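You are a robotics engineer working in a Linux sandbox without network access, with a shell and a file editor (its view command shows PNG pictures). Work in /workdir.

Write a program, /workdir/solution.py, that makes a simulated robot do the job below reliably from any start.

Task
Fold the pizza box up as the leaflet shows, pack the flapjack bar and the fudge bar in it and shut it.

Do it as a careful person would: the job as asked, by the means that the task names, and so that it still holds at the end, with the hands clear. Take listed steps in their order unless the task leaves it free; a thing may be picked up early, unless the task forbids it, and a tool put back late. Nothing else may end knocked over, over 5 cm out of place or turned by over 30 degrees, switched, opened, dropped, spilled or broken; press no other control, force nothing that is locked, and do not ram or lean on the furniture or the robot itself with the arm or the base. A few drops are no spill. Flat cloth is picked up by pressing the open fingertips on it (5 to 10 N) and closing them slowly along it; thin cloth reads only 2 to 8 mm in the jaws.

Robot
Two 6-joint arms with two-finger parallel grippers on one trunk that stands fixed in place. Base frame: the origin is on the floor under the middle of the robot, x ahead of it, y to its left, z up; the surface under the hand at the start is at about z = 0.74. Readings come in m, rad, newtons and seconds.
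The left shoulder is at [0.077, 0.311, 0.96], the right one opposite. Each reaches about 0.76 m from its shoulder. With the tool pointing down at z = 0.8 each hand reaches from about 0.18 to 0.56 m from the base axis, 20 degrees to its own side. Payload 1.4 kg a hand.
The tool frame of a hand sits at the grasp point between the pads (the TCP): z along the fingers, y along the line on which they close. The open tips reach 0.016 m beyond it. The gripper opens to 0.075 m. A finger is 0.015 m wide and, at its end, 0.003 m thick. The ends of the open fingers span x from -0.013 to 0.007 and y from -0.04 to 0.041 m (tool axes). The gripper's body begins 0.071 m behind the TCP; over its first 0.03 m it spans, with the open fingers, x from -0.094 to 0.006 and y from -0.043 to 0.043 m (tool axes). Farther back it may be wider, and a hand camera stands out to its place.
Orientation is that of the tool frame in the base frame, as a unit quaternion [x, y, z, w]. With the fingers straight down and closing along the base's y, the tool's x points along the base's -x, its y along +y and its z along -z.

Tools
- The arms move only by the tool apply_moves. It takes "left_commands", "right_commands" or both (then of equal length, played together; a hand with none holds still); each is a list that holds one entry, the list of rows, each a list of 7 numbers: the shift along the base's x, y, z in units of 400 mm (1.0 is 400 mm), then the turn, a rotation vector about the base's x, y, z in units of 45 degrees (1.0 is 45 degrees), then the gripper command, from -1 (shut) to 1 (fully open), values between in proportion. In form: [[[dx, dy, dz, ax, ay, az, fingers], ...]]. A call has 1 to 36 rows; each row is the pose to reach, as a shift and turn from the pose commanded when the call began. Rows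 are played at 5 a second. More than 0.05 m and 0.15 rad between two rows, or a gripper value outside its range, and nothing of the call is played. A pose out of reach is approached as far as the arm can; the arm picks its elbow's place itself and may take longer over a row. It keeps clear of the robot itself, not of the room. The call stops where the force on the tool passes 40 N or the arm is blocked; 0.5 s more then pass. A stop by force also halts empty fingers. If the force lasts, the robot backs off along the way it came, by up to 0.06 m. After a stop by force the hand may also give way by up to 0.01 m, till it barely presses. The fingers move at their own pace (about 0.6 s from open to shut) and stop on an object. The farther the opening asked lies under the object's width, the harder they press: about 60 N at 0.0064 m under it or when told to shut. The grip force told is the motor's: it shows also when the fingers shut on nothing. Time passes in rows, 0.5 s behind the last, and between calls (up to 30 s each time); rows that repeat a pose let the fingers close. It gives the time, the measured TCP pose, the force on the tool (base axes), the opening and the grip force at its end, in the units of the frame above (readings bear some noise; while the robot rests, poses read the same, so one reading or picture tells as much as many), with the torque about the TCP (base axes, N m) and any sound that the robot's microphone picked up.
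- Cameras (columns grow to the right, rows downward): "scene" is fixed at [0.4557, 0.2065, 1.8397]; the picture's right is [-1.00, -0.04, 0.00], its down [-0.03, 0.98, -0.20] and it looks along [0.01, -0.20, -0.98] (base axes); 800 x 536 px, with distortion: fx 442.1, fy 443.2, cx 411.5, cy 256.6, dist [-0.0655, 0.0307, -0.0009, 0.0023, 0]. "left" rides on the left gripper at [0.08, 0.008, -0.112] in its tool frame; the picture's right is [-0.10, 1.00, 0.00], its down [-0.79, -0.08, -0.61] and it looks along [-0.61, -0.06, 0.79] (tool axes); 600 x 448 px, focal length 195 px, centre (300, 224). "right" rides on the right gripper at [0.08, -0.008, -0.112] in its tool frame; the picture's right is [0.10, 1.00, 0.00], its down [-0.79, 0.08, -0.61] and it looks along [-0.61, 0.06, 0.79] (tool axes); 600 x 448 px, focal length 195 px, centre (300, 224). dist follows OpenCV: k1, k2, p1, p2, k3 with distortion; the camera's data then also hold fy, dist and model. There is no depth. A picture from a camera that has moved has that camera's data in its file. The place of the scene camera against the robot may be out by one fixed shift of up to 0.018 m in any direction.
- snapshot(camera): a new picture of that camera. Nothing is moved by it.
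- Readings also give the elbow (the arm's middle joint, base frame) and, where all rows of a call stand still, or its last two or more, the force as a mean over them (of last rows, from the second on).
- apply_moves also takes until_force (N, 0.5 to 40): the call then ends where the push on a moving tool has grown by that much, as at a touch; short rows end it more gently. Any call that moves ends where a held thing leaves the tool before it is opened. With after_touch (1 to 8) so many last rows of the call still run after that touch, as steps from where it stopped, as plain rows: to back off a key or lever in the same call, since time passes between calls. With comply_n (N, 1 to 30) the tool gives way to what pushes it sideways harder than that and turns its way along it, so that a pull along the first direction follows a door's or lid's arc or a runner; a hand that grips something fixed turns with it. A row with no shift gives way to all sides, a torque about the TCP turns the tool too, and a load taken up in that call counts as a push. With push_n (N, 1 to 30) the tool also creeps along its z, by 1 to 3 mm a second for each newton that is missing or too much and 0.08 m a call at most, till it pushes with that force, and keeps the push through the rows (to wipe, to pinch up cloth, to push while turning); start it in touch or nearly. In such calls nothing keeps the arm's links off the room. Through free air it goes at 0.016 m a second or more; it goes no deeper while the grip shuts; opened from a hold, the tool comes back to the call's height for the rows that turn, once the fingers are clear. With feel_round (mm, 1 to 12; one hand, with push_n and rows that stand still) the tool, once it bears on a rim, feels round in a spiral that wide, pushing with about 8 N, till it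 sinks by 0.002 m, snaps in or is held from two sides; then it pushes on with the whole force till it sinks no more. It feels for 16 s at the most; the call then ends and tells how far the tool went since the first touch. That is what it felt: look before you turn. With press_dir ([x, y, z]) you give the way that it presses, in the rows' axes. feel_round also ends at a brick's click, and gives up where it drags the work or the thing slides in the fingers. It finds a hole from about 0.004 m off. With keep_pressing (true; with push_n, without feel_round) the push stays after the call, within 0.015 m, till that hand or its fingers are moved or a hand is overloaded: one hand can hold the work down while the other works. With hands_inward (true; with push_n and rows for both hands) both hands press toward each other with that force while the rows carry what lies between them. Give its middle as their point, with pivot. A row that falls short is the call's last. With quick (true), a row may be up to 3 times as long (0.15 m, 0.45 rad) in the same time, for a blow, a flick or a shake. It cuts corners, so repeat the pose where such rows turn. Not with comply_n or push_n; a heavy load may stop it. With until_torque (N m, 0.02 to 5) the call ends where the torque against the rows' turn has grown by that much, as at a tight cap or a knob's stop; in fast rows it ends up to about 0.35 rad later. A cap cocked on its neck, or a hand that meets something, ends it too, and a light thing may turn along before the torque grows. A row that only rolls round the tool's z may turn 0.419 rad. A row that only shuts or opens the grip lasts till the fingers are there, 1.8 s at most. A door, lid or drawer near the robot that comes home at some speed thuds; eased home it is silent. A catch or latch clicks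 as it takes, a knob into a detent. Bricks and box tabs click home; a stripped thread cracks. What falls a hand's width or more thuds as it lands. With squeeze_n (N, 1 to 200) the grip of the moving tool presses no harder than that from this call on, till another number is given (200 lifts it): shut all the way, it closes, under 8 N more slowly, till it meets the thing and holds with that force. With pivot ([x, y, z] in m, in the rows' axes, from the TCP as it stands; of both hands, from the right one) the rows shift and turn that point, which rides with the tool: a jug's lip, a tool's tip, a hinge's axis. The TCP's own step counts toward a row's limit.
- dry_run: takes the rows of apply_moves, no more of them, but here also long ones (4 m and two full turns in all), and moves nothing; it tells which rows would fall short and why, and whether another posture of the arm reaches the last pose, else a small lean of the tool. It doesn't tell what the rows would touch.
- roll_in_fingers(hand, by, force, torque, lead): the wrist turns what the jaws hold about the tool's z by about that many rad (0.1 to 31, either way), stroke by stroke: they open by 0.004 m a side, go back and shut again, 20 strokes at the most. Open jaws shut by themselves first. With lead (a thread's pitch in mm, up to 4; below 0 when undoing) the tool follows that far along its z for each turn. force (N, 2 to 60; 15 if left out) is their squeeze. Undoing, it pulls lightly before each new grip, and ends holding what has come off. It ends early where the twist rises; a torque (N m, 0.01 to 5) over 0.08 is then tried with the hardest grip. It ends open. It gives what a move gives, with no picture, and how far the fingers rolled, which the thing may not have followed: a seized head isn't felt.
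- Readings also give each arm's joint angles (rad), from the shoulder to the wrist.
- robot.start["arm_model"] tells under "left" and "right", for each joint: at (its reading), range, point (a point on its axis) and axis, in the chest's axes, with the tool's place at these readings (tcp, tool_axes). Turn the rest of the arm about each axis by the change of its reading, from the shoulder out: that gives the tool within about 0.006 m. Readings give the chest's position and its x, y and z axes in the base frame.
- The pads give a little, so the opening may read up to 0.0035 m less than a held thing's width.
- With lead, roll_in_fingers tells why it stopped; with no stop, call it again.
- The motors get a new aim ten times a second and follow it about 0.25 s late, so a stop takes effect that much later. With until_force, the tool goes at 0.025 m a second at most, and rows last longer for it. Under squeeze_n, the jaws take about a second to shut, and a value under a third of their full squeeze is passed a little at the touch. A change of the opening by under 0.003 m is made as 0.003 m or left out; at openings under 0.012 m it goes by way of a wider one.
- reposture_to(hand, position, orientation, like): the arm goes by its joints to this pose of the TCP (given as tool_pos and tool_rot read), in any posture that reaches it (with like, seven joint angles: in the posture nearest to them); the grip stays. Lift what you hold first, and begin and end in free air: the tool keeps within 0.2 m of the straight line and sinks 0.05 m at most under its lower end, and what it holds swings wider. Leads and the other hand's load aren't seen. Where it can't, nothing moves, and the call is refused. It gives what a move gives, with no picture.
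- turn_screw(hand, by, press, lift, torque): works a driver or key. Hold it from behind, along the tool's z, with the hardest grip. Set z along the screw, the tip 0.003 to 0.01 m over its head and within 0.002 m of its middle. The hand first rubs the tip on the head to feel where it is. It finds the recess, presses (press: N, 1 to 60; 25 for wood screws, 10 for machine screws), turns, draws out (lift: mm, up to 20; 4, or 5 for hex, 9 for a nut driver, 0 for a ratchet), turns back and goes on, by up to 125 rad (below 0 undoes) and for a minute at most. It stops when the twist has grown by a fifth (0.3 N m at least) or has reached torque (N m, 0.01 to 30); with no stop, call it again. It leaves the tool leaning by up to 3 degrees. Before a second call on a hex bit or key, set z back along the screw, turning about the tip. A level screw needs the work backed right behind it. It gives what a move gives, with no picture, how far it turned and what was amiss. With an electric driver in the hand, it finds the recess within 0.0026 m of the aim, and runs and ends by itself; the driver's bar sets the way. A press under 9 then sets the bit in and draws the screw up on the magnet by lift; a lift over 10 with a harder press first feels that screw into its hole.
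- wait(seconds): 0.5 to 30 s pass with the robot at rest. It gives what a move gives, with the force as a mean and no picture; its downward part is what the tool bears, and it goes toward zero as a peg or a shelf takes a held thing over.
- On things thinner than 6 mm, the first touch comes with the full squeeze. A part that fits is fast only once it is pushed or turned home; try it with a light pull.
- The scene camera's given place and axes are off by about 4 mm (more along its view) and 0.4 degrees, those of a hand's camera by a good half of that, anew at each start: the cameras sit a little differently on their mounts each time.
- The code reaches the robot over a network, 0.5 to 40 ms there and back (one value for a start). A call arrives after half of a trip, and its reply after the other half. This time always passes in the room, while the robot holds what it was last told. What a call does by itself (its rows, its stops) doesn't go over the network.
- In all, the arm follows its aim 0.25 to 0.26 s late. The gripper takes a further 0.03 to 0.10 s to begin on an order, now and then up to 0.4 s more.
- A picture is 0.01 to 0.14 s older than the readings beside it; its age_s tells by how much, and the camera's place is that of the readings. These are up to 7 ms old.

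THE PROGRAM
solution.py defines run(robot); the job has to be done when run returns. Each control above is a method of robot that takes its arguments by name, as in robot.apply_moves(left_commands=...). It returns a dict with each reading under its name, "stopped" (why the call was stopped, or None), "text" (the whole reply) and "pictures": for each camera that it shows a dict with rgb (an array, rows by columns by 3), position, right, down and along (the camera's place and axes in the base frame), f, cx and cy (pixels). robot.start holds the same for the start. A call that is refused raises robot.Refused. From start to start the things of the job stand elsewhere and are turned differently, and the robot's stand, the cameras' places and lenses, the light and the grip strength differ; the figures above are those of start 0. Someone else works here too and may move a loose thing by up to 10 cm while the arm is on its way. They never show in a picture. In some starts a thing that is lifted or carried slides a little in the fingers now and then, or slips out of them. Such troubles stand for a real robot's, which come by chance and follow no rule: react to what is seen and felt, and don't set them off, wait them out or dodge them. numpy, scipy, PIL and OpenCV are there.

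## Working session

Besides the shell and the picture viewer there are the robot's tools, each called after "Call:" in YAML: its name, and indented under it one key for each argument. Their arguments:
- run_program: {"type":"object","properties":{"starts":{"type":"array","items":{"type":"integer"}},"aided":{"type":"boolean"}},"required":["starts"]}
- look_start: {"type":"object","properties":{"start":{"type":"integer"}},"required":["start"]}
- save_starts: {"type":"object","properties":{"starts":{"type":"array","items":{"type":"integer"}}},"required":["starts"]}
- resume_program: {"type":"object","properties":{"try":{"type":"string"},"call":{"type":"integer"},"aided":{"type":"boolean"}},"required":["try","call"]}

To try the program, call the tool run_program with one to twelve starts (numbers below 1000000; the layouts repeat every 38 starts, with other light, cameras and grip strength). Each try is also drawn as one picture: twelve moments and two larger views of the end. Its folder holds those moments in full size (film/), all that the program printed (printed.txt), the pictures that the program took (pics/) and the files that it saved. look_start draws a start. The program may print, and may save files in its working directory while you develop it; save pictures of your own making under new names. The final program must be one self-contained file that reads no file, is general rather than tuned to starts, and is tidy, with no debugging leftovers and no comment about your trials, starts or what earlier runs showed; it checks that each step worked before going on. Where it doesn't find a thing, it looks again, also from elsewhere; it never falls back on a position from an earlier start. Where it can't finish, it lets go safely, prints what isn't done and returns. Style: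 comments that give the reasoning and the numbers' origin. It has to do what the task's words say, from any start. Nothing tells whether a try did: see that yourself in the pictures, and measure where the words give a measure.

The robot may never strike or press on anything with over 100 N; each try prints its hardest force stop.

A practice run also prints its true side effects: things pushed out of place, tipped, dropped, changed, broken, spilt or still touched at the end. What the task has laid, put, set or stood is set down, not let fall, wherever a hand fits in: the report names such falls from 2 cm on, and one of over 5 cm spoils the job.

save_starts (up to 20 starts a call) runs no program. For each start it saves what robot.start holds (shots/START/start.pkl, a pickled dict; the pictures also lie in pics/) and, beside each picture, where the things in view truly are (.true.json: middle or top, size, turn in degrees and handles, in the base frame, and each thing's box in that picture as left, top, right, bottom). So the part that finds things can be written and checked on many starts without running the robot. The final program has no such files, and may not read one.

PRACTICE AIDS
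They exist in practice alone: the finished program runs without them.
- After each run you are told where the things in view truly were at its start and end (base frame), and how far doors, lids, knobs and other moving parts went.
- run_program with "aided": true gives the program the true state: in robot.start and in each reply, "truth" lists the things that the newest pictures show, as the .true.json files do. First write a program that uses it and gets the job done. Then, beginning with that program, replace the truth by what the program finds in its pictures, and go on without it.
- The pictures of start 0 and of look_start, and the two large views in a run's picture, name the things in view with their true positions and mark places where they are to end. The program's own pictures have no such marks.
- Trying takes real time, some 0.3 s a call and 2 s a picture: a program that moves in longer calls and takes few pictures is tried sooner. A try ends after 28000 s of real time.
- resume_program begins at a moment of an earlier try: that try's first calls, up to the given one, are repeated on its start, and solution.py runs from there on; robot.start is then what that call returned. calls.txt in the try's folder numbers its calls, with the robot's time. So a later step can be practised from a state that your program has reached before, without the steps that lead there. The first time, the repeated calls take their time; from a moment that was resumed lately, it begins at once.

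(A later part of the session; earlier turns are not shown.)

```bash
cd /workdir; cat src/f_fold.py
```

```text
KEEP,GIVE=0.65,12.
# flap: the crease it turns about, its length, where along the crease the fingers may go
FLAPS={'side+':('side+',53.,(-70,70)),'side-':('side-',53.,(-70,70)),'wing+':('wing+',45.3,(-285,-208)),'wing-':('wing-',45.3,(-285,-208)),
       'flap':('flap',44.9,(-52,52)),'inner':('top',59.2,(-24,24)),'front':('front',59.,(-60,60))}
def crease_frame(st,name,along=0):
    """A point of the crease, and the direction across it, away from the parent panel."""
    parent,p,d,_=PANELS[name]; R,t=st.frames()[parent]; d=np.array([*d,0.]); p=np.array([*p,0.])+abs(d[[1,0,2]])*along
    return t+R@p,R@d
def with_angles(st,angles):
    st=st.copy(); st.ang.update(angles); return st
def bent(name,angle): return {'top':angle/2,'inner':angle/2} if name=='inner' else {name:angle}
def bend(st,name): return st.ang['top']+st.ang['inner'] if name=='inner' else st.ang[name]
def arc(r,degrees): return r*heading(degrees)[:2]
class Jaws:
    """A hand whose jaws close across a level crease. Places are (out from the crease, up from the card's middle); lean > 0 tips the hand the way the flap folds."""
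    def __init__(s,st,crease,h,sign,along,pitch):
        s.h,s.sign=h,sign; s.p,out=crease_frame(st,crease,along); s.out=unit(out*[1,1,0]); s.axis=cross(s.out,Z); s.p[2]=TABLE+THICK/2
        y=s.out*sign; s.R=rot(y,pitch)@np.array([cross(y,-Z),y,-Z]).T; s.tip=TIP-X*10*ramp(s.R[2,0],-0.1,0.1)
    def pose(s,which,place,lean,w,f=(0,0),grip=None):
        """which: -1 puts the inner fingertip at the place, 1 the outer one, 0 the point between them."""
        return Pt(s.p+s.out*place[0]+Z*place[1],rot(s.axis,lean)@s.R,w,s.tip+Y*which*s.sign*w/2,s.out*f[0]+Z*f[1],grip)
    def pin(s,d,lean,w,press=0,grip=None,up=0,both=False):
        return s.pose(both-1,[-d,THICK/2+up]+arc(both*w/2,lean),lean,w,(0,-press),grip)
    def place(s,p): return np.array([(p-s.p)@s.out,p[2]-s.p[2]])
def rate(b,h,keys,other=None):
    """The worth of a hand's key poses: their least clearance, which counts for little beyond 12 mm."""
    m=np.inf
    for pt,card,touch in keys:
        m=min(m,b.spare(h,pt,card,touch,other))
        if m<-15: return m
    return min(m,12)+0.1*min(m,40)
# ---------------------------------------------------------------- folding a flap with one hand
FLAT_LEAN,MOST_LEAN=-2.2,46.
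def pinch_steps(L,d,start,goal,lean0=0.):
    """(flap angle, lean of the hand, opening) while one fingertip pins the card d inside the crease and the other carries the flap's edge round."""
    out=[]; A=np.array([-d,THICK/2]); lean=lean0
    for th in np.r_[np.arange(start,goal,1.),goal]:
        E=arc(L,th)-A; psi,far=azimuth(E),np.linalg.norm(E)
        if not out: overlap=far*np.sin(np.radians(psi-lean0))
        stuck=psi-np.degrees(np.arcsin(min(overlap/far,1)))
        lean=max(lean,min(max(min(stuck,lean+1) if th-lean<58 else lean0,th-78 if th>78 else lean0),MOST_LEAN))
        if lean>=MOST_LEAN and th-lean<40: out.append((th,lean,out[-1][2])); break
        w=max(far*np.cos(np.radians(psi-lean))+THICK/2*abs(np.sin(np.radians(th-lean))),0)
        if th>90+lean: w=(d*np.sin(np.radians(th))+THICK)/np.sin(np.radians(th-lean))
        out.append((th,lean,w))
    return np.array(out)
def farthest(name): return {'inner':28,'side+':36,'side-':36}.get(name,40)
def plan_pinch(b,st,name,draws=100):
    crease,L,span=FLAPS[name]; now=bend(st,name); touch=(name,crease,PANELS[crease][0])+('fear+','fear-')*(name=='inner')
    cards=[Card(with_angles(st,bent(name,a))) for a in(now,max(now,45),135)]
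    def score(h,sign,along,pitch):
        J=Jaws(st,crease,h,sign,along,pitch); d=OPEN-7-L
        keys=[(J.pin(d,MOST_LEAN,62,21),cards[1],touch),(J.pin(6,FLAT_LEAN,OPEN,27),cards[0],touch),(J.pin(20,0,OPEN,up=70),cards[0],touch),(J.pin(farthest(name),MOST_LEAN,20,21),cards[2],touch)]
        if name=='inner': keys=[(J.pin(10,42,60,21),cards[1],touch),*keys[1:3]]
        return rate(b,h,keys)-0.12*abs(pitch)-abs(along-np.mean(span))*0.02+min(b.room.on_table(J.p-J.out*15)-10,0)
    return search(score,list(HANDS),[1,-1],span,(-40,40),draws=draws)
def rest_angle(farthest): return KEEP*(farthest-GIVE)
def pinch_pass(b,name,how,goal,squeeze,hold):
    """Fold the flap toward `goal` once and let it go. Returns how far it can have gone."""
    crease,L,_=FLAPS[name]; st=b.est.box(); J=Jaws(st,crease,*how); h=J.h; now=max(bend(st,name),0); low=now<LOW; lean=FLAT_LEAN
    d=6 if low else min(OPEN-7-L*np.cos(np.radians(now)),farthest(name)); S=pinch_steps(L,d,now,goal,lean); w0=min(S[0,2]+(11 if low else 14),OPEN)
    high=L*np.sin(np.radians(now))+12; above=J.pin(d,lean,w0,up=high); press=24 if low else 21
    if np.linalg.norm(b.aim[h].point(above.at)-above.point())>60 or np.trace(b.aim[h].R.T@above.R)<2.8: b.travel(h,J.pin(d,lean,w0,up=high+20))
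    b.go(h,above,step=15,free=True,squeeze_n=200)
    off=(above.point()-b.here(h).point(above.at))*[0.7,0.7,0]
    def down(w,force,grip=None): return J.pin(d,FLAT_LEAN,w,force,grip,-3,low).but(off,grip=grip)
    rows=b.path(h,[down(w0,0)],step=12); rows+=rows[-1:]+between(rows[-1],down(w0,press+3*low),12); rows+=rows[-1:]
    rows+=between(rows[-1],down(S[0,2],press+3*low,S[0,2]-20),2.7); rows+=rows[-1:]*3
    caught=True
    if low:
        b.play({h:rows},again=2,squeeze_n=squeeze); rows=[]; rep(b,h,'catch'); caught=b.width(h)>L-9 and b.last[h+'_finger_force']>5
        if caught: d=max(b.width(h)+1-L,1); S=pinch_steps(L,d,now,goal,lean)
    if caught:
        t=np.r_[0,np.cumsum(np.maximum(abs(np.diff(S[:,1]))/np.where(S[1:,1]<(22 if low else 8),3.5,6),abs(np.diff(S[:,2]))/4))+1e-6]
        for k in np.linspace(0,t[-1],int(t[-1])+2)[1:]:
            th,lean,w=(np.interp(k,t,S[:,i]) for i in range(3)); grip=max(w-20+12*ramp(th,100,135),0)
            rows.append(J.pin(d,lean,w,press,grip,up=-3-lean/12).but(off*low,grip=grip))
        b.play({h:rows},again=2,carry_on=S[-1,0]>100,squeeze_n=squeeze); rep(b,h,'d%.0f %s'%(d,I(S[-1])))
        if b.last[h+'_finger_force']>3 or S[-1,0]>100: b.wait(hold)
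    high=max(high,L*np.sin(np.radians(min(rest_angle(S[-1,0]+20),90)))+14)
    b.go(h,J.pin(d,lean,OPEN,press*0.5),J.pin(d,lean*0.6*(not low),OPEN,3),J.pin(d,0,OPEN,up=high),step=15,spin=8,squeeze_n=200,again=1,carry_on=True)
    return S[-1,0]+(8 if low else 25) if caught else 25
LOW=10
def fold_flap(b,name,how,least,most=145):
    """Pinch the flap up, further each time, until it rests at `least` degrees."""
    def spread(low,high):
        low,high=low-4,max(high,low+5); top=0.2*(low+high)
        return {name:(low-top,high-top),'top':(top-3,top+3)} if name=='inner' else {name:(low,high)}
    h=how[0]; make_way(b,OTHER[h]); let_go(b,h)
    b.travel(h,Jaws(b.est.box(),FLAPS[name][0],*how).pin(15,0,OPEN,up=30+40*(name=='inner' or bend(b.est.box(),name)>15))); st=observe(b,h)
    for _ in range(5):
        now=bend(st,name)
        if now>=least: return
        goal,squeeze,hold=(50,17,2) if now<LOW else (70,10,2) if now<22 else (145,11,2 if now<38 else 4)
        b.outcomes=(spread(now,rest_angle(goal+25)),)
        b.outcomes=(spread(now,rest_angle(pinch_pass(b,name,how,min(goal,most),squeeze,hold))),); st=review(b,h)
# ---------------------------------------------------------------- holding the card down
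RIM=((89,89),(-55,55),52)
def hold_pose(st,h,u,v,z,tilt,side,roll,up=0,press=0):
    """Shut fingertips on the card, or a little apart on the front wall's rim, which then lies between them."""
    p=st.c+st.R@[u,v,THICK]; R=leaning(h,p,tilt,side,roll)
    return Pt(p+Z*(z+up),R,3*(z>0),TIP-X*10*ramp(R[2,0],-0.1,0.1),-Z*press)
def plan_hold(b,st,h,patch,cards,other,draws=100,press=18):
    """The best way for a hand to press somewhere on the patch (range of u, range of v, height). A hold that it has already is kept if it will do."""
    *spans,z=patch; touch=('front','top','inner','fear+','fear-','flap') if z else ('base','back','lid','front')
    def score(u,v,*lean):
        pt=hold_pose(st,h,u,v,z,*lean,press=press); m=rate(b,h,[(pt,cards[0],touch)],other); tilt=np.hypot(*lean[:2])
        if m>-15: m=min(m,rate(b,h,[(pt,c,touch) for c in cards[1:]]+[(pt.but(Z*(35 if z else 65),f=(0,0,0)),cards[0],())],other if z else None))
        return m-0.05*tilt-0.25*max(tilt-24,0)-0.01*abs(lean[2])-0.02*abs(v-np.mean(spans[1]))+min(b.room.on_table(pt.point())-20,0)
    now=b.holding.get(h)
    if now and now[2]==z and all(lo<=x<=hi for x,(lo,hi) in zip(now,spans)) and score(*now[:2],*now[3:])>4: return score(*now[:2],*now[3:]),now
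    value,(u,v,*lean)=search(score,*spans,(-30,40),(-30,30),(-100,100),draws=2*draws)
    return value,[u,v,z,*lean]
def best_pair(b,st,options,draws):
    """The best way to share the work: (score, working hand's arguments, holding hand's). Each option is a plan for the working hand: its score, its arguments, its key poses from where the work begins, and the patch to be held."""
    best=(-np.inf,None,None)
    for value,how,keys,patch in sorted(options,key=lambda f:-f[0]-2*(OTHER[f[1][0]] in b.holding)):
        if value<-15 and best[1] is None: best=(value,how,None)
        if value<max(best[0],-15) or best[0]>10: continue
        h=how[0]; q0,q1=(inverse(h,p.tcp,p.R) for p in(rest_pose(h),keys[0][0]))
        other=np.r_[b.bulk(h,*(k[0] for k in keys)),obstacle(*(arm_balls(h,q0+(q1-q0)*t,OPEN) for t in(0.4,0.7)))]
        held=plan_hold(b,st,OTHER[h],patch,list(dict.fromkeys(k[1] for k in keys)),other,draws)
        best=max(best,(min(value,held[0]+3),how,held[1]),key=lambda f:f[0])
    return best
def let_go(b,h):
    if h not in b.holding: return
    g=OTHER[h]; pt=b.aim[h].but(f=(0,0,0)); up=pt.but(Z*65)
    if apart(b.balls(h,up),b.bulk(g))<20: b.travel(g,rest_pose(g))
    del b.holding[h]; b.go(h,pt,up,step=20)
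def come_clear(b):
    """End all pushing, and lift both hands off the work together, so that neither gets in the other's way; then draw them apart."""
    b.holding={}; eased={}
    for h in HANDS: pt=b.here(h); eased[h]=pt.but(w=max(pt.w,20))
    lift=max(TABLE+85-min(pt.point(TIP)[2] for pt in eased.values()),0); near=apart(b.balls('left'),b.bulk('right'))<60
    raised={h:pt.but(Z*lift) for h,pt in eased.items() if near or lift>10 and pt.point(TIP)[2]<TABLE+75}
    parted={h:pt.but(unit((shoulder(h)-pt.tcp)*[1,1,0])*55) for h,pt in raised.items() if near}
    for poses in({h:eased[h] for h in raised},raised,parted):
        with suppress(Stuck):
            if poses: b.play({h:b.path(h,[pt],step=14) for h,pt in poses.items()},squeeze_n=200,again=1,carry_on=True)
def make_way(b,h):
    let_go(b,h)
    if not b.at_rest(h): b.travel(h,rest_pose(h))
def take_hold(b,h,how):
    """Have the other hand hold the box for hand h. 18 N on the card gives 10 N of friction, twice what a fold takes."""
    g=OTHER[h]; let_go(b,h)
    if b.holding.get(g)==how: return
    make_way(b,h); let_go(b,g); rim=how[2]>0; b.travel(g,hold_pose(b.est.box(),g,*how,up=35 if rim else 65)); st=observe(b,g)
    over=hold_pose(st,g,*how,up=7); shift=follow(b,g,[over],step=14,most=10)
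    if rim: shift=settle(b,g,over,shift,most=10)
    pt=hold_pose(st,g,*how,press=14 if rim else 18).but(shift*[1,1,0]); b.holding[g]=how; b.go(g,pt,pt,pt,again=1); rep(b,g,'hold')
def follow(b,h,pts,shift=None,step=9,most=25,**kw):
    """Go through the poses, aiming off by `shift`; return the shift that also makes up for the error now left."""
    shift=np.zeros(3) if shift is None else shift
    b.go(h,*(p.but(shift,grip=p.grip) for p in pts),step=step,again=1,carry_on=True,**kw); err=pts[-1].point()-b.here(h).point(pts[-1].at); b.err=err; b.err_t=b.last['time_s']
    shift=shift+0.9*err; return shift*min(1,most/np.linalg.norm(shift))
def settle(b,h,pt,shift,times=2,**kw):
    for _ in range(times):
        if np.linalg.norm(b.err)>2.5: shift=follow(b,h,[pt,pt],shift,**kw)
    return shift
# ---------------------------------------------------------------- folding a flap with two hands
def scoop_pose(J,L,angle,start,lean,gap=0,force=(0,0)):
    """The outer pad behind a flap that stood at `start`: the flap's edge bears on the pad until the flap is the steeper of the two, then the fingertip bears on the flap. `force` is (toward the crease, round it)."""
    face=max(angle,90+lean); overlap=np.interp(angle,[35,80],[min(L*np.sin(np.radians(start))+THICK/2,14),14])
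    tip=arc(L,angle)-arc(overlap,face)+arc(THICK/2*np.cos(np.radians(face-angle))+3*ramp(angle,95,150),face-90)
    return J.pose(1,tip+[gap,0],lean,34,arc(-force[0],angle)+arc(force[1],angle+90))
def plan_scoop(b,st,name,goal,draws=100):
    crease,L,span=FLAPS[name]; now=st.ang[name]; cards=[Card(with_angles(st,{name:a})) for a in(now,min(goal,100),goal)]; touch=(name,PANELS[name][0])
    def keys(h,sign,along,pitch,lean):
        J=Jaws(st,crease,h,sign,along,pitch); first=scoop_pose(J,L,now,now,lean,gap=9)
        return [(first.but(Z*45),cards[0],()),(first,cards[0],touch),(scoop_pose(J,L,min(goal,100),now,lean),cards[1],touch),(scoop_pose(J,L,goal,now,lean),cards[2],touch)]
    def plan(h,part):
        def score(sign,along,pitch,lean): return rate(b,h,keys(h,sign,along,pitch,lean))-0.06*abs(pitch)-0.05*abs(lean+12)-0.2*max(45-now+lean,0)
        value,how=search(score,[1,-1],part,(-40,40),(-30,15),draws=draws//2)
        lo,hi=(-75,125 if st.ang['front']<5 else 60) if name[0]=='s' else (-290,-165)
        return value,[h]+how,keys(h,*how),((max(how[1]-reach,lo),min(how[1]+reach,hi)),(-68,68),0)
    cuts=np.linspace(*span,4); reach=110 if name[0]=='s' else 60
    return best_pair(b,st,[plan(h,tuple(cuts[i:i+2])) for h in HANDS for i in range(3)],draws)
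def scoop(b,name,plan,goal,force=0,seconds=5):
    """Push a flap that stands ajar round to `goal` and keep it there, while the other hand holds the box."""
    _,(*how,lean),hold=plan; h=how[0]; crease,L,_=FLAPS[name]; take_hold(b,h,hold)
    st=b.est.box(); now=st.ang[name]; b.travel(h,scoop_pose(Jaws(st,crease,*how),L,now,now,lean,gap=9).but(Z*45))
    st=observe(b,h); J=Jaws(st,crease,*how); begin=now=max(st.ang[name],0); free=min(goal,130)
    def pose(a,**k): return scoop_pose(J,L,a,now,lean,**k)
    def pushing(a): return pose(a,force=(np.interp(a,[25,60],[2,0]),np.interp(a,[0,90,150],[1,2.5,4])*min(0.3+(a-now)/40,1)))
    b.outcomes=({name:(max(now-5,20),105),**{n:(-50,8) if force else (st.ang[n]-6,st.ang[n]+6) for n in HINGES if PANELS[n][0]==name}},)
    shift=follow(b,h,[pose(now,gap=9)],step=14)
    for end in([85] if begin<70<95<free else [])+[free]:
        rows=[pushing(a) for a in np.linspace(begin,end,int(abs(end-begin)/8)+2)]; shift=follow(b,h,rows,shift*0.7,most=12); begin=end; rep(b,h,'at%d'%end)
    if goal>free:
        rows=[pushing(a) for a in np.linspace(free,goal,4)[1:]]
        if force:
            rows=[rows[0].but(shift*[1,1,0],f=-J.out*4.5-Z*4)]
            for down in range(8,force+1,4):
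                pt=pose(goal).but(shift*[1,1,0],f=-J.out*7-Z*down); b.go(h,*rows,pt,pt,step=6,again=1); rows=[]; rep(b,h,str(down))
                if b.here(h).point(pt.at)[2]<pt.point()[2]+1: break
        else: settle(b,h,rows[-1],follow(b,h,rows,shift*0.7,step=6,most=12),most=14)
    b.wait(seconds); rep(b,h,'held')
    back=min(max(rest_angle(goal),now),85); b.go(h,*[pose(a,force=(0,(a-100)/15)) for a in(130,105) if a<goal],pose(back,gap=6),pose(back,gap=6).but(Z*50),step=14,again=1,carry_on=True)
    review(b,h)
# ---------------------------------------------------------------- the ears
SHUT=BALLS[BALLS[:,4]!=0]
EAR_ARM=45.
def ear_touch(st,name,angle,h,tilt,side,roll,low,twist,lead):
    """Shut fingers against the outer face of an ear: the fingertip's place, the tool's axes, the way to push, and where on the ear they bear (from its crease, above the side's)."""
    su,sv=(1 if name[0]=='f' else -1),(1 if name[-1]=='+' else -1); F,t=with_angles(st,{name:angle}).frames()[name]; push=unit(F[:,2]*[1,1,0])
    R=rot(cross(push,Z),lead)@rot(Z,su*sv*twist*(70-angle))@leaning(h,st.c+st.R@[88.2*su,86.6*sv,0],tilt,side,roll)
    L=(SHUT[:,:3]-TIP+4*X)@R.T@F; r=SHUT[:,3]; along,up=EAR_ARM+su*L[:,0],low+sv*L[:,1]
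    deep=np.where((along<60+0.7*r)&(up<51+0.7*r),L[:,2]+r,-99); i=deep.argmax(); soft=np.exp((deep-deep[i])/1.5)
    return t+F@[(88.2+EAR_ARM)*su,(86.6+low)*sv,-deep[i]-THICK/2],R,push,soft@along/soft.sum(),soft@up/soft.sum(),deep[i]
def ear_pose(st,name,angle,*how,gap=0,up=0,push=0):
    p,R,n=ear_touch(st,name,angle,*how)[:3]; p[2]=max(p[2],TABLE+12)
    return Pt(p-n*gap+Z*up,R,0,TIP-4*X,n*push)
def plan_ear(b,st,name,goal=142,draws=100):
    touch=(name,'base','back','front'); start=st.ang[name]; stages=[a for a in(15,65,110,goal) if a>start]; cards=[Card(with_angles(st,{name:a})) for a in(start,*stages)]
    def keys(*how): return [(ear_pose(st,name,start,*how,gap=9,up=60),cards[0],()),(ear_pose(st,name,start,*how,gap=4),cards[0],touch),*((ear_pose(st,name,a,*how),c,touch) for a,c in zip(stages,cards[1:]))]
    def tipping(*how):
        """A push high on the ear and near its crease tips the side wall. Early in the sweep that jams the ear's corner on the floor, late it bends the wall back out."""
        bear=np.array([ear_touch(st,name,a,*how)[3:] for a in(max(start,10),130)])
        return [16*(start<45),6]@np.maximum(bear[:,1]/np.maximum(bear[:,0],10)-0.45,0)+0.25*np.maximum(bear[:,2]-12,0).sum()
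    def plan(h):
        score,how=search(lambda *x:rate(b,h,keys(h,*x))-tipping(h,*x)-0.04*np.hypot(*x[:2]),(-20,45),(-35,35),(-100,100),(11,28),(0,0.9),(0,25),draws=draws*3//2)
        return score,[h]+how,keys(h,*how),RIM if st.ang['front']>60 else ((-125,60) if name[0]=='f' else (-60,125),(-65,65),0)
    return best_pair(b,st,[plan(h) for h in HANDS],draws)
def fold_ear(b,name,plan,goal,seconds):
    """Sweep an ear round to `goal` with shut fingers, while the other hand holds the box."""
    _,how,hold=plan; h=how[0]; side=PANELS[name][0]; take_hold(b,h,hold)
    st=b.est.box(); b.travel(h,ear_pose(st,name,st.ang[name],*how,gap=9,up=60)); st=observe(b,h); start=last=st.ang[name]
    def pose(a,**k): return ear_pose(st,name,a,*how,**k)
    b.outcomes=({name:(start-10,125),**({} if b.locked else {side:(st.ang[side]-13,st.ang[side]+5)})},)
    shift=follow(b,h,[pose(start,gap=9,up=60),pose(start,gap=9,up=3)],step=14,most=10)
    for end in(a for a in(50,goal) if a>start):
        rows=[pose(a,push=0.5+1.5*max(a,0)/140,up=np.interp(a,[0,70,140],[0,4,-1])) for a in np.linspace(last,end,int((end-last)/10)+2)]
        shift=follow(b,h,rows,shift*0.7,step=15,most=10); last=end; rep(b,h,'at%d'%end)
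        if np.linalg.norm(b.err)>22: break
    else: settle(b,h,rows[-1],shift,most=12); b.wait(seconds); rep(b,h,'held')
    back=min(last-45,80); b.go(h,*(pose(a,push=1) for a in(140,120,100) if a<last-10),pose(back,gap=3,up=3),pose(back,gap=3,up=62),step=14,again=1,carry_on=True)
    review(b,h)
# ---------------------------------------------------------------- the front wall
def curled(total):
    """The three creases of the front as the inner wall goes round."""
    front=np.interp(total,[35,70,110,150,180,210,270],[0,10,42,72,82,87,90]); top=min(0.52*(total-front),90)
    return {'front':front,'top':top,'inner':total-front-top}
def curl_pose(J,total,scoop,gap=0,squeeze=0):
    a=curled(total); under=max(total,104+scoop); over=np.interp(total,[125,175,270],[29,18,24])
    tip=arc(53,a['front'])+arc(6.9,a['front']+a['top'])+arc(52.3,total)-arc(over,under)+arc(np.interp(total,[100,170],[3.5,1.3]),under-90)
    if tip[1]<0.5: tip+=arc((0.5-tip[1])/np.sin(np.radians(under)),under)
    force=[np.interp(total,[30,70,110,148,180,210,240,270],v) for v in([0,-3,-3.2,-1.8,0,-0.5,-2.5,-2.5],[0,1.2,-0.3,-2.2,-4.5,-6,-5,-3])]
    lean=np.interp(total,[85,140,215,270],[scoop,-15,-15,0])
    wall=(1.3-tip@arc(1,a['front']-90))/np.cos(np.radians(lean+90-a['front']))
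    w=np.interp(total,[100,150],[0,62]) if total<165 else min(wall+np.interp(total,[165,205],[24,0]),62)
    return J.pose(-1,tip+[gap,0],lean,w,force,w-squeeze)
ROLLED={'front':90,'top':82,'inner':97,'side+':89,'side-':89,'fear+':90,'fear-':90}
def about(angles,spread): return {n:(a-spread,a+spread) for n,a in angles.items()}
def plan_press(b,st,h,other,draws=100):
    st=with_angles(st,ROLLED); return plan_hold(b,st,h,((86,86),(-68,68),52),[Card(st)],other,draws,26)
def wedged(st): return st.ang['front']>75 and st.ang['front']+bend(st,'inner')>215
def plan_roll(b,st,draws=100):
    touch=('front','top','inner','fear+','fear-'); now=min(st.ang['front']+bend(st,'inner'),215); stages=[a for a in(110,165,215,270) if a>now]
    cards=[Card(st)]+[Card(with_angles(st,curled(a))) for a in stages]
    def keys(h,sign,along,pitch,scoop):
        J=Jaws(st,'front',h,sign,along,pitch); first=roll_start(J,st,scoop)
        return [(first.but(Z*50),cards[0],()),(first,cards[0],touch)]+[(curl_pose(J,a,scoop),c,touch) for a,c in zip(stages,cards[1:])]
    def plan(h,span):
        score,how=search(lambda *x:rate(b,h,keys(h,*x))-0.1*abs(x[2])-0.1*(x[3]+40),[1,-1],span,(-40,40),(-40,-22),draws=draws*2//3)
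        if score>-15: score=min(score,plan_press(b,st,OTHER[h],b.bulk(h,keys(h,*how)[-1][0]),draws//2)[0]+3)
        return score,[h]+how,keys(h,*how),((-42,10),(-65,65),0)
    return best_pair(b,st,[plan(h,span) for h in HANDS for span in((-45,-20),(20,45))],draws)
def roll_start(J,st,scoop):
    """Where the fingers begin: before the inner wall's edge, or astride the wall if an earlier go has left it standing."""
    if st.ang['front']<30: return curl_pose(J,st.ang['front']+bend(st,'inner'),scoop,gap=18).but(f=(0,0,0))
    if wedged(st): return J.pose(1,(14,45),-10,68)
    return curl_pose(J,118,scoop,gap=18).but(f=(0,0,0))
def roll_over(b,plan):
    """Carry the inner wall's edge up, over the ears and down, then seat its tabs."""
    _,(*how,scoop),hold=plan; h=how[0]; take_hold(b,h,hold)
    st=b.est.box(); b.travel(h,roll_start(Jaws(st,'front',*how),st,scoop).but(Z*50)); st=observe(b,h)
    J=Jaws(st,'front',*how); last=min(st.ang['front']+bend(st,'inner'),118); clicks=max(b.clicks+1,2); loose={n:(72,92) for n in ROLLED if n[-1] in'+-'}
    b.outcomes=tuple({**about(dict(zip(('front','top','inner'),a)),spread),**loose} for a,spread in(((89,78,100),5),((86,60,88),10),((50,40,55),14),((25,25,35),14)))
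    shift=follow(b,h,[roll_start(J,st,scoop)],step=14)
    for a in() if wedged(st) else(80,115,148,180,205):
        if a>last: shift=follow(b,h,[curl_pose(J,t,scoop) for t in np.linspace(last,a,6)[1:]],shift*0.7,step=8 if a<100 else 3,most=12,squeeze_n=20); rep(b,h,str(a)); last=a
    shift=shift*[1,1,0]; heard=b.clicks
    b.go(h,*(J.pose(1,(1.3,z),lean,w,(-2,-7)).but(shift) for w,z,lean in((32,36,-10),(25,26,-5),(20,18,0))),step=3,again=3,carry_on=True,squeeze_n=20); rep(b,h,'down')
    try: seat_tabs(b,h,J,shift,clicks)
    finally:
        if b.clicks>=heard+2: b.locked=True; b.est.fix(ROLLED); b.outcomes=({},)
    b.go(h,*[b.here(h).but(w=26)]*2,squeeze_n=200,again=1,carry_on=True); come_clear(b); make_way(b,OTHER[h]); st=review(b,h)
    if b.clicks>=2 and st.ang['front']+bend(st,'inner')>258: b.locked=True; b.est.fix(ROLLED)
def seat_tabs(b,h,J,shift,clicks):
    """Squeeze the double wall until the tabs are over their slots, and have the other hand press them in."""
    pt=J.pose(1,(1.3,16),0,9).but(shift/2,grip=0); b.go(h,*[pt]*6,again=2,carry_on=True,squeeze_n=55); rep(b,h,'hard')
    if not 5<b.width(h)<16: return
    g=OTHER[h]; clamp=J.pose(0,(J.place(b.here(h).point(J.tip))[0],10),0,9,(0,-8))
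    for n,a in ROLLED.items(): b.est.expect(n,a,2)
    b.go(h,clamp,clamp,clamp,again=1,carry_on=True,squeeze_n=200); rep(b,h,'eased')
    pt=b.aim[g].but(f=(0,0,0)); del b.holding[g]; b.go(g,pt,pt.but(Z*65),step=20); value,how=plan_press(b,b.est.box(),g,b.bulk(h),200); log('press %.0f'%value,I(how))
    b.est.loosen(place=5,yaw=1.5); b.travel(g,hold_pose(b.est.box(),g,*how,up=35)); st=observe(b,g,steady=False)
    for u in(86,88.5,83.5):
        over=hold_pose(st,g,u,*how[1:],up=7); shift=settle(b,g,over,follow(b,g,[over],step=14,most=10),most=10)*[1,1,0]
        for f in(15,30):
            pt=hold_pose(st,g,u,*how[1:],press=f).but(shift); b.go(g,pt,pt,pt,again=1); rep(b,g,str(f))
        b.wait(1.5)
        if b.clicks<clicks: b.go(h,*[clamp.but(w=14)]*3,again=1,carry_on=True); rep(b,h,'loose')
        if b.clicks>=clicks: return b.go(g,over)
        b.go(h,*[clamp]*3); b.go(g,over)
```

```bash
cd /workdir; cat src/g_place.py src/j_job.py src/d_room.py
```

```text
# ---------------------------------------------------------------- moving the box about
SIDES=('side+','side-')
def wall_pose(st,name,h,sign,along,pitch,slant,w=30,up=0):
    """The jaws astride a standing wall, 17 mm down from its top."""
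    a=st.ang[name]; return Jaws(st,name,h,sign,along,pitch).pose(0,arc(36,a)+[0,up],a-90+slant,w)
def handles(st): return [n for n in SIDES if st.ang[n]>50]
def plan_shift(b,st,goal,draws=100):
    """The best grip on a side wall for the way to the goal, or for as much of it as one grip can do."""
    here=place_of(st); best=(-np.inf,)
    for part in(1,0.7,0.45,0.25):
        states=[st,placed(st,here+way(here,goal)*part)]; cards=[Card(s) for s in states]
        def score(name,*how):
            keys=[(wall_pose(s,name,*how,up=up),c,(name,)) for up in(0,45) for s,c in zip(states,cards)]
            return rate(b,how[0],keys)-0.05*abs(how[3])-0.25*abs(how[4])-0.03*abs(how[2])
        value,how=search(score,handles(st),list(HANDS),[1,-1],(-55,55),(-45,45),(-15,20),draws=2*draws)
        best=max(best,(min(value,3)+part,how,part),key=lambda f:f[0])
        if value>3: break
    return best
def drag(b,h,start,end,press):
    """Slide a thing under the fingertips, which grip better than the table does (friction 0.7 or more against 0.55). Returns how far they went."""
    shift=follow(b,h,[start.but(Z*14)],step=14); push=(0.55*unit(end.point()-start.point())-Z)*press
    down=start.but(shift*0.7,f=-Z*press); b.go(h,down,down,step=6); before=b.here(h).point(start.at); rep(b,h,'on')
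    last=end.but(shift*0.7,f=push); b.go(h,down.but(f=push),last,last,step=12); moved=b.here(h).point(start.at)-before; rep(b,h,'dragged')
    b.go(h,end.but(Z*5),end.but(Z*60),step=14); return moved
def plan_slide(b,st,goal,draws=100):
    """The flat blank is slid by the middle of its area, 65 mm behind the middle of the floor, so that it hardly turns."""
    there=placed(st,[*goal[:2],place_of(st)[2]]); cards=[Card(st),Card(there)]
    def score(h,u,v,*lean):
        keys=[(hold_pose(s,h,u,v,0,*lean,up=up),c,('base','back')) for up in(0,50) for s,c in zip((st,there),cards)]
        return rate(b,h,keys)-0.05*np.hypot(*lean[:2])-0.01*abs(lean[2])-0.1*np.hypot(u+65,v)
    return *search(score,list(HANDS),(-120,0),(-50,50),(-20,45),(-30,30),(-100,100),draws=2*draws),there
def slide_blank(b,goal):
    value,(h,u,v,*lean),there=plan_slide(b,b.est.box(),goal); log('slide',I(place_of(b.est.box())),'->',I(goal),'%.0f'%value,h,I([u,v,*lean]))
    if value<-8: raise Stuck('no hand can slide the blank')
    make_way(b,OTHER[h]); b.travel(h,hold_pose(b.est.box(),h,u,v,0,*lean,up=60)); st=observe(b,h)
    b.outcomes=({},); moved=drag(b,h,*(hold_pose(s,h,u,v,0,*lean) for s in(st,there)),9)
    b.est.locate(place_of(st)+moved*[1,1,0],12); review(b,h)
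def shift_box(b,goal):
    """Slide the box to the goal by a side wall."""
    if not handles(b.est.box()): return slide_blank(b,goal)
    for _ in range(4):
        st=b.est.box()
        if np.linalg.norm(way(place_of(st),goal)*[1,1,3])<20: return
        value,how,part=plan_shift(b,st,goal); h=how[1]; log('shift',I(place_of(st)),'->',I(goal),fmt((value,how)),how[0],part)
        if value<-8: raise Stuck('no hand can take the box by a wall')
        make_way(b,OTHER[h]); let_go(b,h); b.travel(h,wall_pose(st,*how,w=45,up=45))
        st=observe(b,h); here=place_of(st); change=way(here,goal)*part; grasp=wall_pose(st,*how); shut=grasp.but(w=0)
        b.go(h,wall_pose(st,*how,w=45,up=45),grasp,step=14,free=True); b.play({h:between(grasp,shut,4)+[shut]*3},squeeze_n=12); rep(b,h,'grasp')
        states=[placed(st,here+change*t) for t in np.linspace(0,1,int(np.linalg.norm(change*[1,1,4])/14)+2)]
        b.outcomes=({},); arrived=b.play({h:[wall_pose(s,*how,w=0,up=4) for s in states]+[wall_pose(states[-1],*how,w=0)]*2}); rep(b,h,'there')
        end=states[-1] if arrived else min(states,key=lambda s:np.linalg.norm(wall_pose(s,*how).tcp-b.here(h).tcp))
        b.go(h,wall_pose(end,*how,w=30),wall_pose(end,*how,w=45,up=45),step=12,squeeze_n=200,again=1,carry_on=True)
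        b.est.locate(place_of(end),7); review(b,h)
def rim_points(st):
    """Points along all edges of the card, in the box's own frame."""
    F=frames(st.ang); return np.array([F[NAMES[int(i)]][1]+F[NAMES[int(i)]][0][:,:2]@(u,v) for i,u,v,_,_ in SAMP[::4]])
def elbow_room(b,points,place):
    """How far (mm) the card at this place keeps from the chest, the leaflet and each bar, and from hanging too far over the table's edge."""
    P=points@rot(Z,place[2]).T+[*place[:2],TABLE]; solid=beyond(P,b.room.solids()).min(0); edge=b.room.on_table(P)
    return np.r_[solid-[10,20,10,10][:len(solid)],edge.min()+65,edge[points[:,0]>-95].min()+25]
def find_place(b,st,step,now):
    """A place to which the box can be slid and where the step has more room than `now`. The likeliest places are tried first."""
    here=place_of(st); points=rim_points(st); tight=np.minimum(elbow_room(b,points,here)-3,0); best=(now+4,None); tried=[]
    places=PLACES if handles(st) else PLACES[PLACES[:,2]==60]*[1,1,0]+here*Z
    for place in places[np.argsort(step.unease(places)+(0.01 if handles(st) else 0.1)*np.linalg.norm((places-here)*[1,1,2],axis=1))]:
        if any(np.linalg.norm((place-p)*[1,1,2.5])<38 for p in tried+[here]) or elbow_room(b,points,place).min()<0: continue
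        if any((elbow_room(b,points,here+way(here,place)*t)<tight).any() for t in(0.5,0.25,0.75,0.12,0.37,0.62,0.87)): continue
        tried.append(place); best=max(best,(step.plan(b,placed(st,place),70)[0],place),key=lambda f:f[0])
        if best[0]>=step.good+3*(len(tried)<5) and best[1] is not None or len(tried)>=16: break
    log('  places',len(tried),'best %.0f'%best[0])
    return best[1]
PLACES=np.stack(np.meshgrid(np.arange(320,581,15.),np.arange(-230,71,15.),np.arange(15,126,7.5)),-1).reshape(-1,3)
def unease(u,middle,spread):
    """Ranks places by how far the box's point `u` along its length, and its heading, are from the middle of a region where the planners find most room."""
    def rank(places):
        a=np.radians(places[:,2]); return (((places+u*np.c_[np.cos(a),np.sin(a),0*a]-middle)/spread)**2).sum(1)
    return rank
FOR_TRAY,FOR_WINGS,FOR_LID=unease(0,(415,-70,75),(45,110,40)),unease(-240,(365,-150,55),(40,70,28)),unease(0,(430,-50,90),(80,120,15))
# ---------------------------------------------------------------- the job
# plan(body, state, draws) gives (worth, ...); do(body, plan) carries it out; a plan worth less than `good` asks for a better place; `unease` ranks the places.
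Step=namedtuple('Step','name plan do good unease')
EARS,WINGS=('bear+','bear-','fear+','fear-'),('wing+','wing-')
def pinching(name,least,most,good,unease):
    return Step('pinch '+name,lambda b,st,draws:plan_pinch(b,st,name,draws),lambda b,plan:fold_flap(b,name,plan[1],least,most),good,unease)
def scooping(verb,name,unease,goal,force,seconds):
    return Step(verb+name,lambda b,st,draws:plan_scoop(b,st,name,goal,draws),lambda b,plan:scoop(b,name,plan,goal,force,seconds),6,unease)
def sweeping(verb,name,unease,goal,seconds):
    return Step(verb+name,lambda b,st,draws:plan_ear(b,st,name,goal,draws),lambda b,plan:fold_ear(b,name,plan,goal,seconds),5,unease)
def next_step(b):
    """The first thing that is still to be done. An angle that is aimed for is eased by 2 degrees with each go, down to what will just do."""
    st=b.est.box(); a=st.ang
    def lacks(step,name,aim,least): return a[name]<max(aim-2*b.tries[step+name],least)
    if not b.locked:
        if not handles(st): return pinching(max(SIDES,key=lambda n:plan_pinch(b,st,n)[0]+a[n]-3*b.tries['pinch '+n]),66,145,0,FOR_TRAY)
        for n in SIDES:
            if lacks('pinch ',n,66,55) and max(a['fear'+n[-1]],a['bear'+n[-1]])<30: return pinching(n,66,145,6,FOR_TRAY)
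        for n in SIDES:
            if max(a['fear'+n[-1]],a['bear'+n[-1]])<30 and lacks('crease ',n,83,76): return scooping('crease ',n,FOR_TRAY,147,24,4)
        for n in EARS:
            if lacks('turn ',n,*((84,74) if n[0]=='b' else (76,70))): return sweeping('turn ',n,FOR_TRAY,*((160,4) if n[0]=='b' else (142,2)))
        if a['front']+bend(st,'inner')<21: return pinching('inner',21,70,3,FOR_TRAY)
        for n in SIDES:
            if not wedged(st) and lacks('true ',n,85,79): return scooping('true ',n,FOR_TRAY,102,0,1)
        return Step('roll the front',plan_roll,roll_over,6,FOR_TRAY)
    if lid_angle(st)<11:
        for n in EARS[:2]:
            if lacks('true ',n,88,82): return sweeping('true ',n,FOR_TRAY,166,4)
        for n in WINGS:
            if lacks('pinch ',n,66,55): return pinching(n,66,145,6,FOR_WINGS)
        for n in WINGS:
            if lacks('crease ',n,89,83): return scooping('crease ',n,FOR_WINGS,158,0,5)
        if lacks('pinch ','flap',48,40): return pinching('flap',48,102,6,FOR_LID)
        return Step('raise the back',lambda b,st,draws:plan_raise(b,st,80,draws),lambda b,plan:raise_lid(b,plan,80),4,FOR_LID)
    for n in BARS:
        if n not in b.room.bars and n not in b.packed: return Step('find the '+n,lambda b,st,draws:(0,),lambda b,plan:seek_bar(b,n),0,None)
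        if n not in b.packed: return Step('pack the '+n,lambda b,st,draws:(0,),lambda b,plan:pack_bar(b,n),0,None)
    if lid_angle(st)<174 or a['flap']<80: return Step('shut the lid',plan_shut,shut_lid,6,FOR_LID)
    if not b.checked: return Step('check the lid',lambda b,st,draws:(0,),lambda b,plan:check_lid(b),0,None)
def take_step(b,step):
    """Plan the step, move the box first if that gives the hands more room, and do it."""
    b.gauge(); st=b.est.box(); plan=step.plan(b,st,100)
    if -40<plan[0]<step.good: plan=max(plan,step.plan(b,st,220),key=lambda f:f[0])
    if plan[0]<step.good and b.tries['shift for '+step.name]<2:
        log(step.name,'only %.0f'%plan[0]); b.tries['shift for '+step.name]+=1; place=find_place(b,st,step,plan[0])
        if place is not None: return shift_box(b,place)
    b.tries[step.name]+=1; told(b,step,plan)
    if plan[0]<-14: raise Stuck('there is no room for it')
    step.do(b,plan)
def do_job(b):
    """Returns what could not be done, or None."""
    survey(b); lost=False; troubles=0
    while troubles<25:
        try:
            if lost: lost=False; refind(b)
            if b.outcomes: take_stock(b)
            step=next_step(b)
            if step is None: return None
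            if b.tries[step.name]>=6: break
            take_step(b,step)
        except Stuck as why: log('STUCK',why); troubles+=1; lost=isinstance(why,Lost); come_clear(b)
    return next_step(b).name
def run(robot):
    b=Body(robot); work(b)
def work(b):
    try: left=do_job(b)
    except(Stuck,b.robot.Refused) as why: left=str(why)
    come_clear(b)
    for h in HANDS:
        with suppress(Stuck):
            if b.room: b.play({h:b.route(h,rest_pose(h))[1]},squeeze_n=200)
    print('Not done: %s, and what follows it.'%left if left else 'The box is folded, packed and shut.')
# ---------------------------------------------------------------- what the arms must keep clear of
def _hand_balls():
    balls=[]
    for z,x0,x1,r in((14,-4,3,2),(7,-7,2,2.7),(-1,-11,1,3.7),(-10,-18,0,5),(-20,-27,-1,6),(-31,-44,-2,7.5),(-43,-72,-4,9),(-57,-84,-6,12)):
        for x in np.linspace(x0,x1,int((x1-x0)/(1.5*r+3))+2): balls+=[(x,s*r,z,r,s) for s in(1,-1)]
    balls+=[(x,y,-74,15,0) for x in(-80,-57,-33,-10) for y in(-28,0,28)]
    balls+=[(-44,0,z,28,0) for z in(-100,-130)]+[(x,0,-124,8,0) for x in(0,18,36,54)]+[(80,0,-118,20,0)]+[(-84,y,-66,8,0) for y in(-44,44)]
    return np.array(balls,float)
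BALLS=_hand_balls()
LINK_R=np.r_[[45]*4,[34]*5,[40,30,26],[28,35]]
RADII=np.r_[BALLS[:,3],LINK_R]
FINGER=np.r_[BALLS[:,4],LINK_R*0]
DEPTH=np.r_[16-BALLS[:,2],LINK_R*0+300]
BIG=(RADII>=8)|(DEPTH<3)
def arm_balls(h,q,w):
    p,R,pts,ax=forward(h,q); c=BALLS[:,:3].copy(); c[:,1]+=BALLS[:,4]*w/2
    t=np.array([0.25,0.5,0.75,1])[:,None]; s=np.array([0.2,0.4,0.6,0.8,0.9])[:,None]; e=np.array([0,0.5,1])[:,None]
    return np.vstack([p+c@R.T,pts[1]+(pts[2]-pts[1])*t,pts[2]+(pts[3]-pts[2])*s,pts[3]+(pts[4]-pts[3])*e,pts[4]+ax[4]*SIDE[h]*np.array([[35],[67]])])
def obstacle(*arms):
    """The larger balls of an arm in one or more postures, as rows of x, y, z and radius."""
    return np.vstack([np.c_[P,RADII][BIG] for P in arms])
def apart(P,other): return float(((cdist(P[BIG],other[:,:3])-other[:,3]).min(1)-RADII[BIG]).min())
def block(centre,yaw,half):
    """The six faces of an upright block, as rows of outward normal and offset."""
    N=np.r_[rot(Z,yaw).T,-rot(Z,yaw).T]; return np.c_[N,-N@centre-np.r_[half,half]]
def beyond(P,faces):
    """Distance of points from solids given by their faces (one column for each solid); negative within."""
    e=(P@faces[...,:3].reshape(-1,3).T+faces[...,3].ravel()).reshape(*P.shape[:-1],-1,6)
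    return np.sqrt((np.maximum(e,0)**2).sum(-1))+np.minimum(e.max(-1),0)
CHEST=block([0,0,829],0,[162,390,29])
def _edges():
    out=np.zeros((len(POLY),8,3)); out[:,:,2]=-1e3
    for i,P in enumerate(POLY):
        E=np.roll(P,-1,0)-P; n=np.c_[E[:,1],-E[:,0]]/np.linalg.norm(E,axis=1)[:,None]; out[i,:len(P)]=np.c_[n,-(n*P).sum(1)]
    return out
EDGES=_edges()
class Card:
    """The box in one state, ready for distance checks."""
    def __init__(s,state):
        F=state.frames(); s.R=np.array([F[n][0] for n in NAMES]); s.t=np.array([F[n][1] for n in NAMES])
    def gaps(s,P):
        L=(P[None]-s.t[:,None])@s.R
        out=np.maximum((L[...,:2]@EDGES[:,:,:2].transpose(0,2,1)+EDGES[:,None,:,2]).max(2),0)
        return np.hypot(out,L[...,2])-THICK/2
SOFT=FINGER!=0
CARD_MARGIN=RADII+np.where(DEPTH>200,18,np.where(SOFT,3,8))
class Room:
    """The table's near edge (heading of its inward normal, distance), the leaflet and the bars (x, y, heading)."""
    def __init__(s,edge,leaflet,bars):
        s.edge,s.leaflet,s.bars=edge,leaflet,bars; s.cache={}
    def on_table(s,P): return P@heading(s.edge[0])-s.edge[1]
    def solids(s,but=None):
        """The faces of the chest, the leaflet and the bars."""
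        key=tuple(tuple(place) for n,place in s.bars.items() if n!=but)
        if key not in s.cache:
            foot=np.array([*s.leaflet[:2],TABLE]); back=heading(s.leaflet[2]); stand=block(foot+100*back,s.leaflet[2],[100,SHEET[0]/2,SHEET[2]])
            slope=unit(Z*SHEET[1]-back*SHEET[2]); stand[3]=[*slope,-slope@foot]
            s.cache[key]=np.array([CHEST,stand]+[block([x,y,TABLE],yaw,[BAR[0]/2,BAR[1]/2,BAR[2]+THICK]) for x,y,yaw in key])
        return s.cache[key]
    def spare(s,P,card,touch=None,other=None,bar=None):
        """The least clearance (mm) beyond what errors of pose may use up. With `touch`, the fingers may meet the table and those panels."""
        gaps=card.gaps(P)-CARD_MARGIN; table=P[:,2]-TABLE-RADII-10*~SOFT
        if touch is not None:
            for n in touch: gaps[NAMES.index(n),SOFT]=np.inf
            table[DEPTH<25]=np.inf
        solid=(beyond(P,s.solids(bar))-RADII[:,None]).min(0)
        return float(min(gaps.min(),table.min(),(solid-[14,20,6,6][:len(solid)]).min(),np.inf if other is None else apart(P,other)-16))
```

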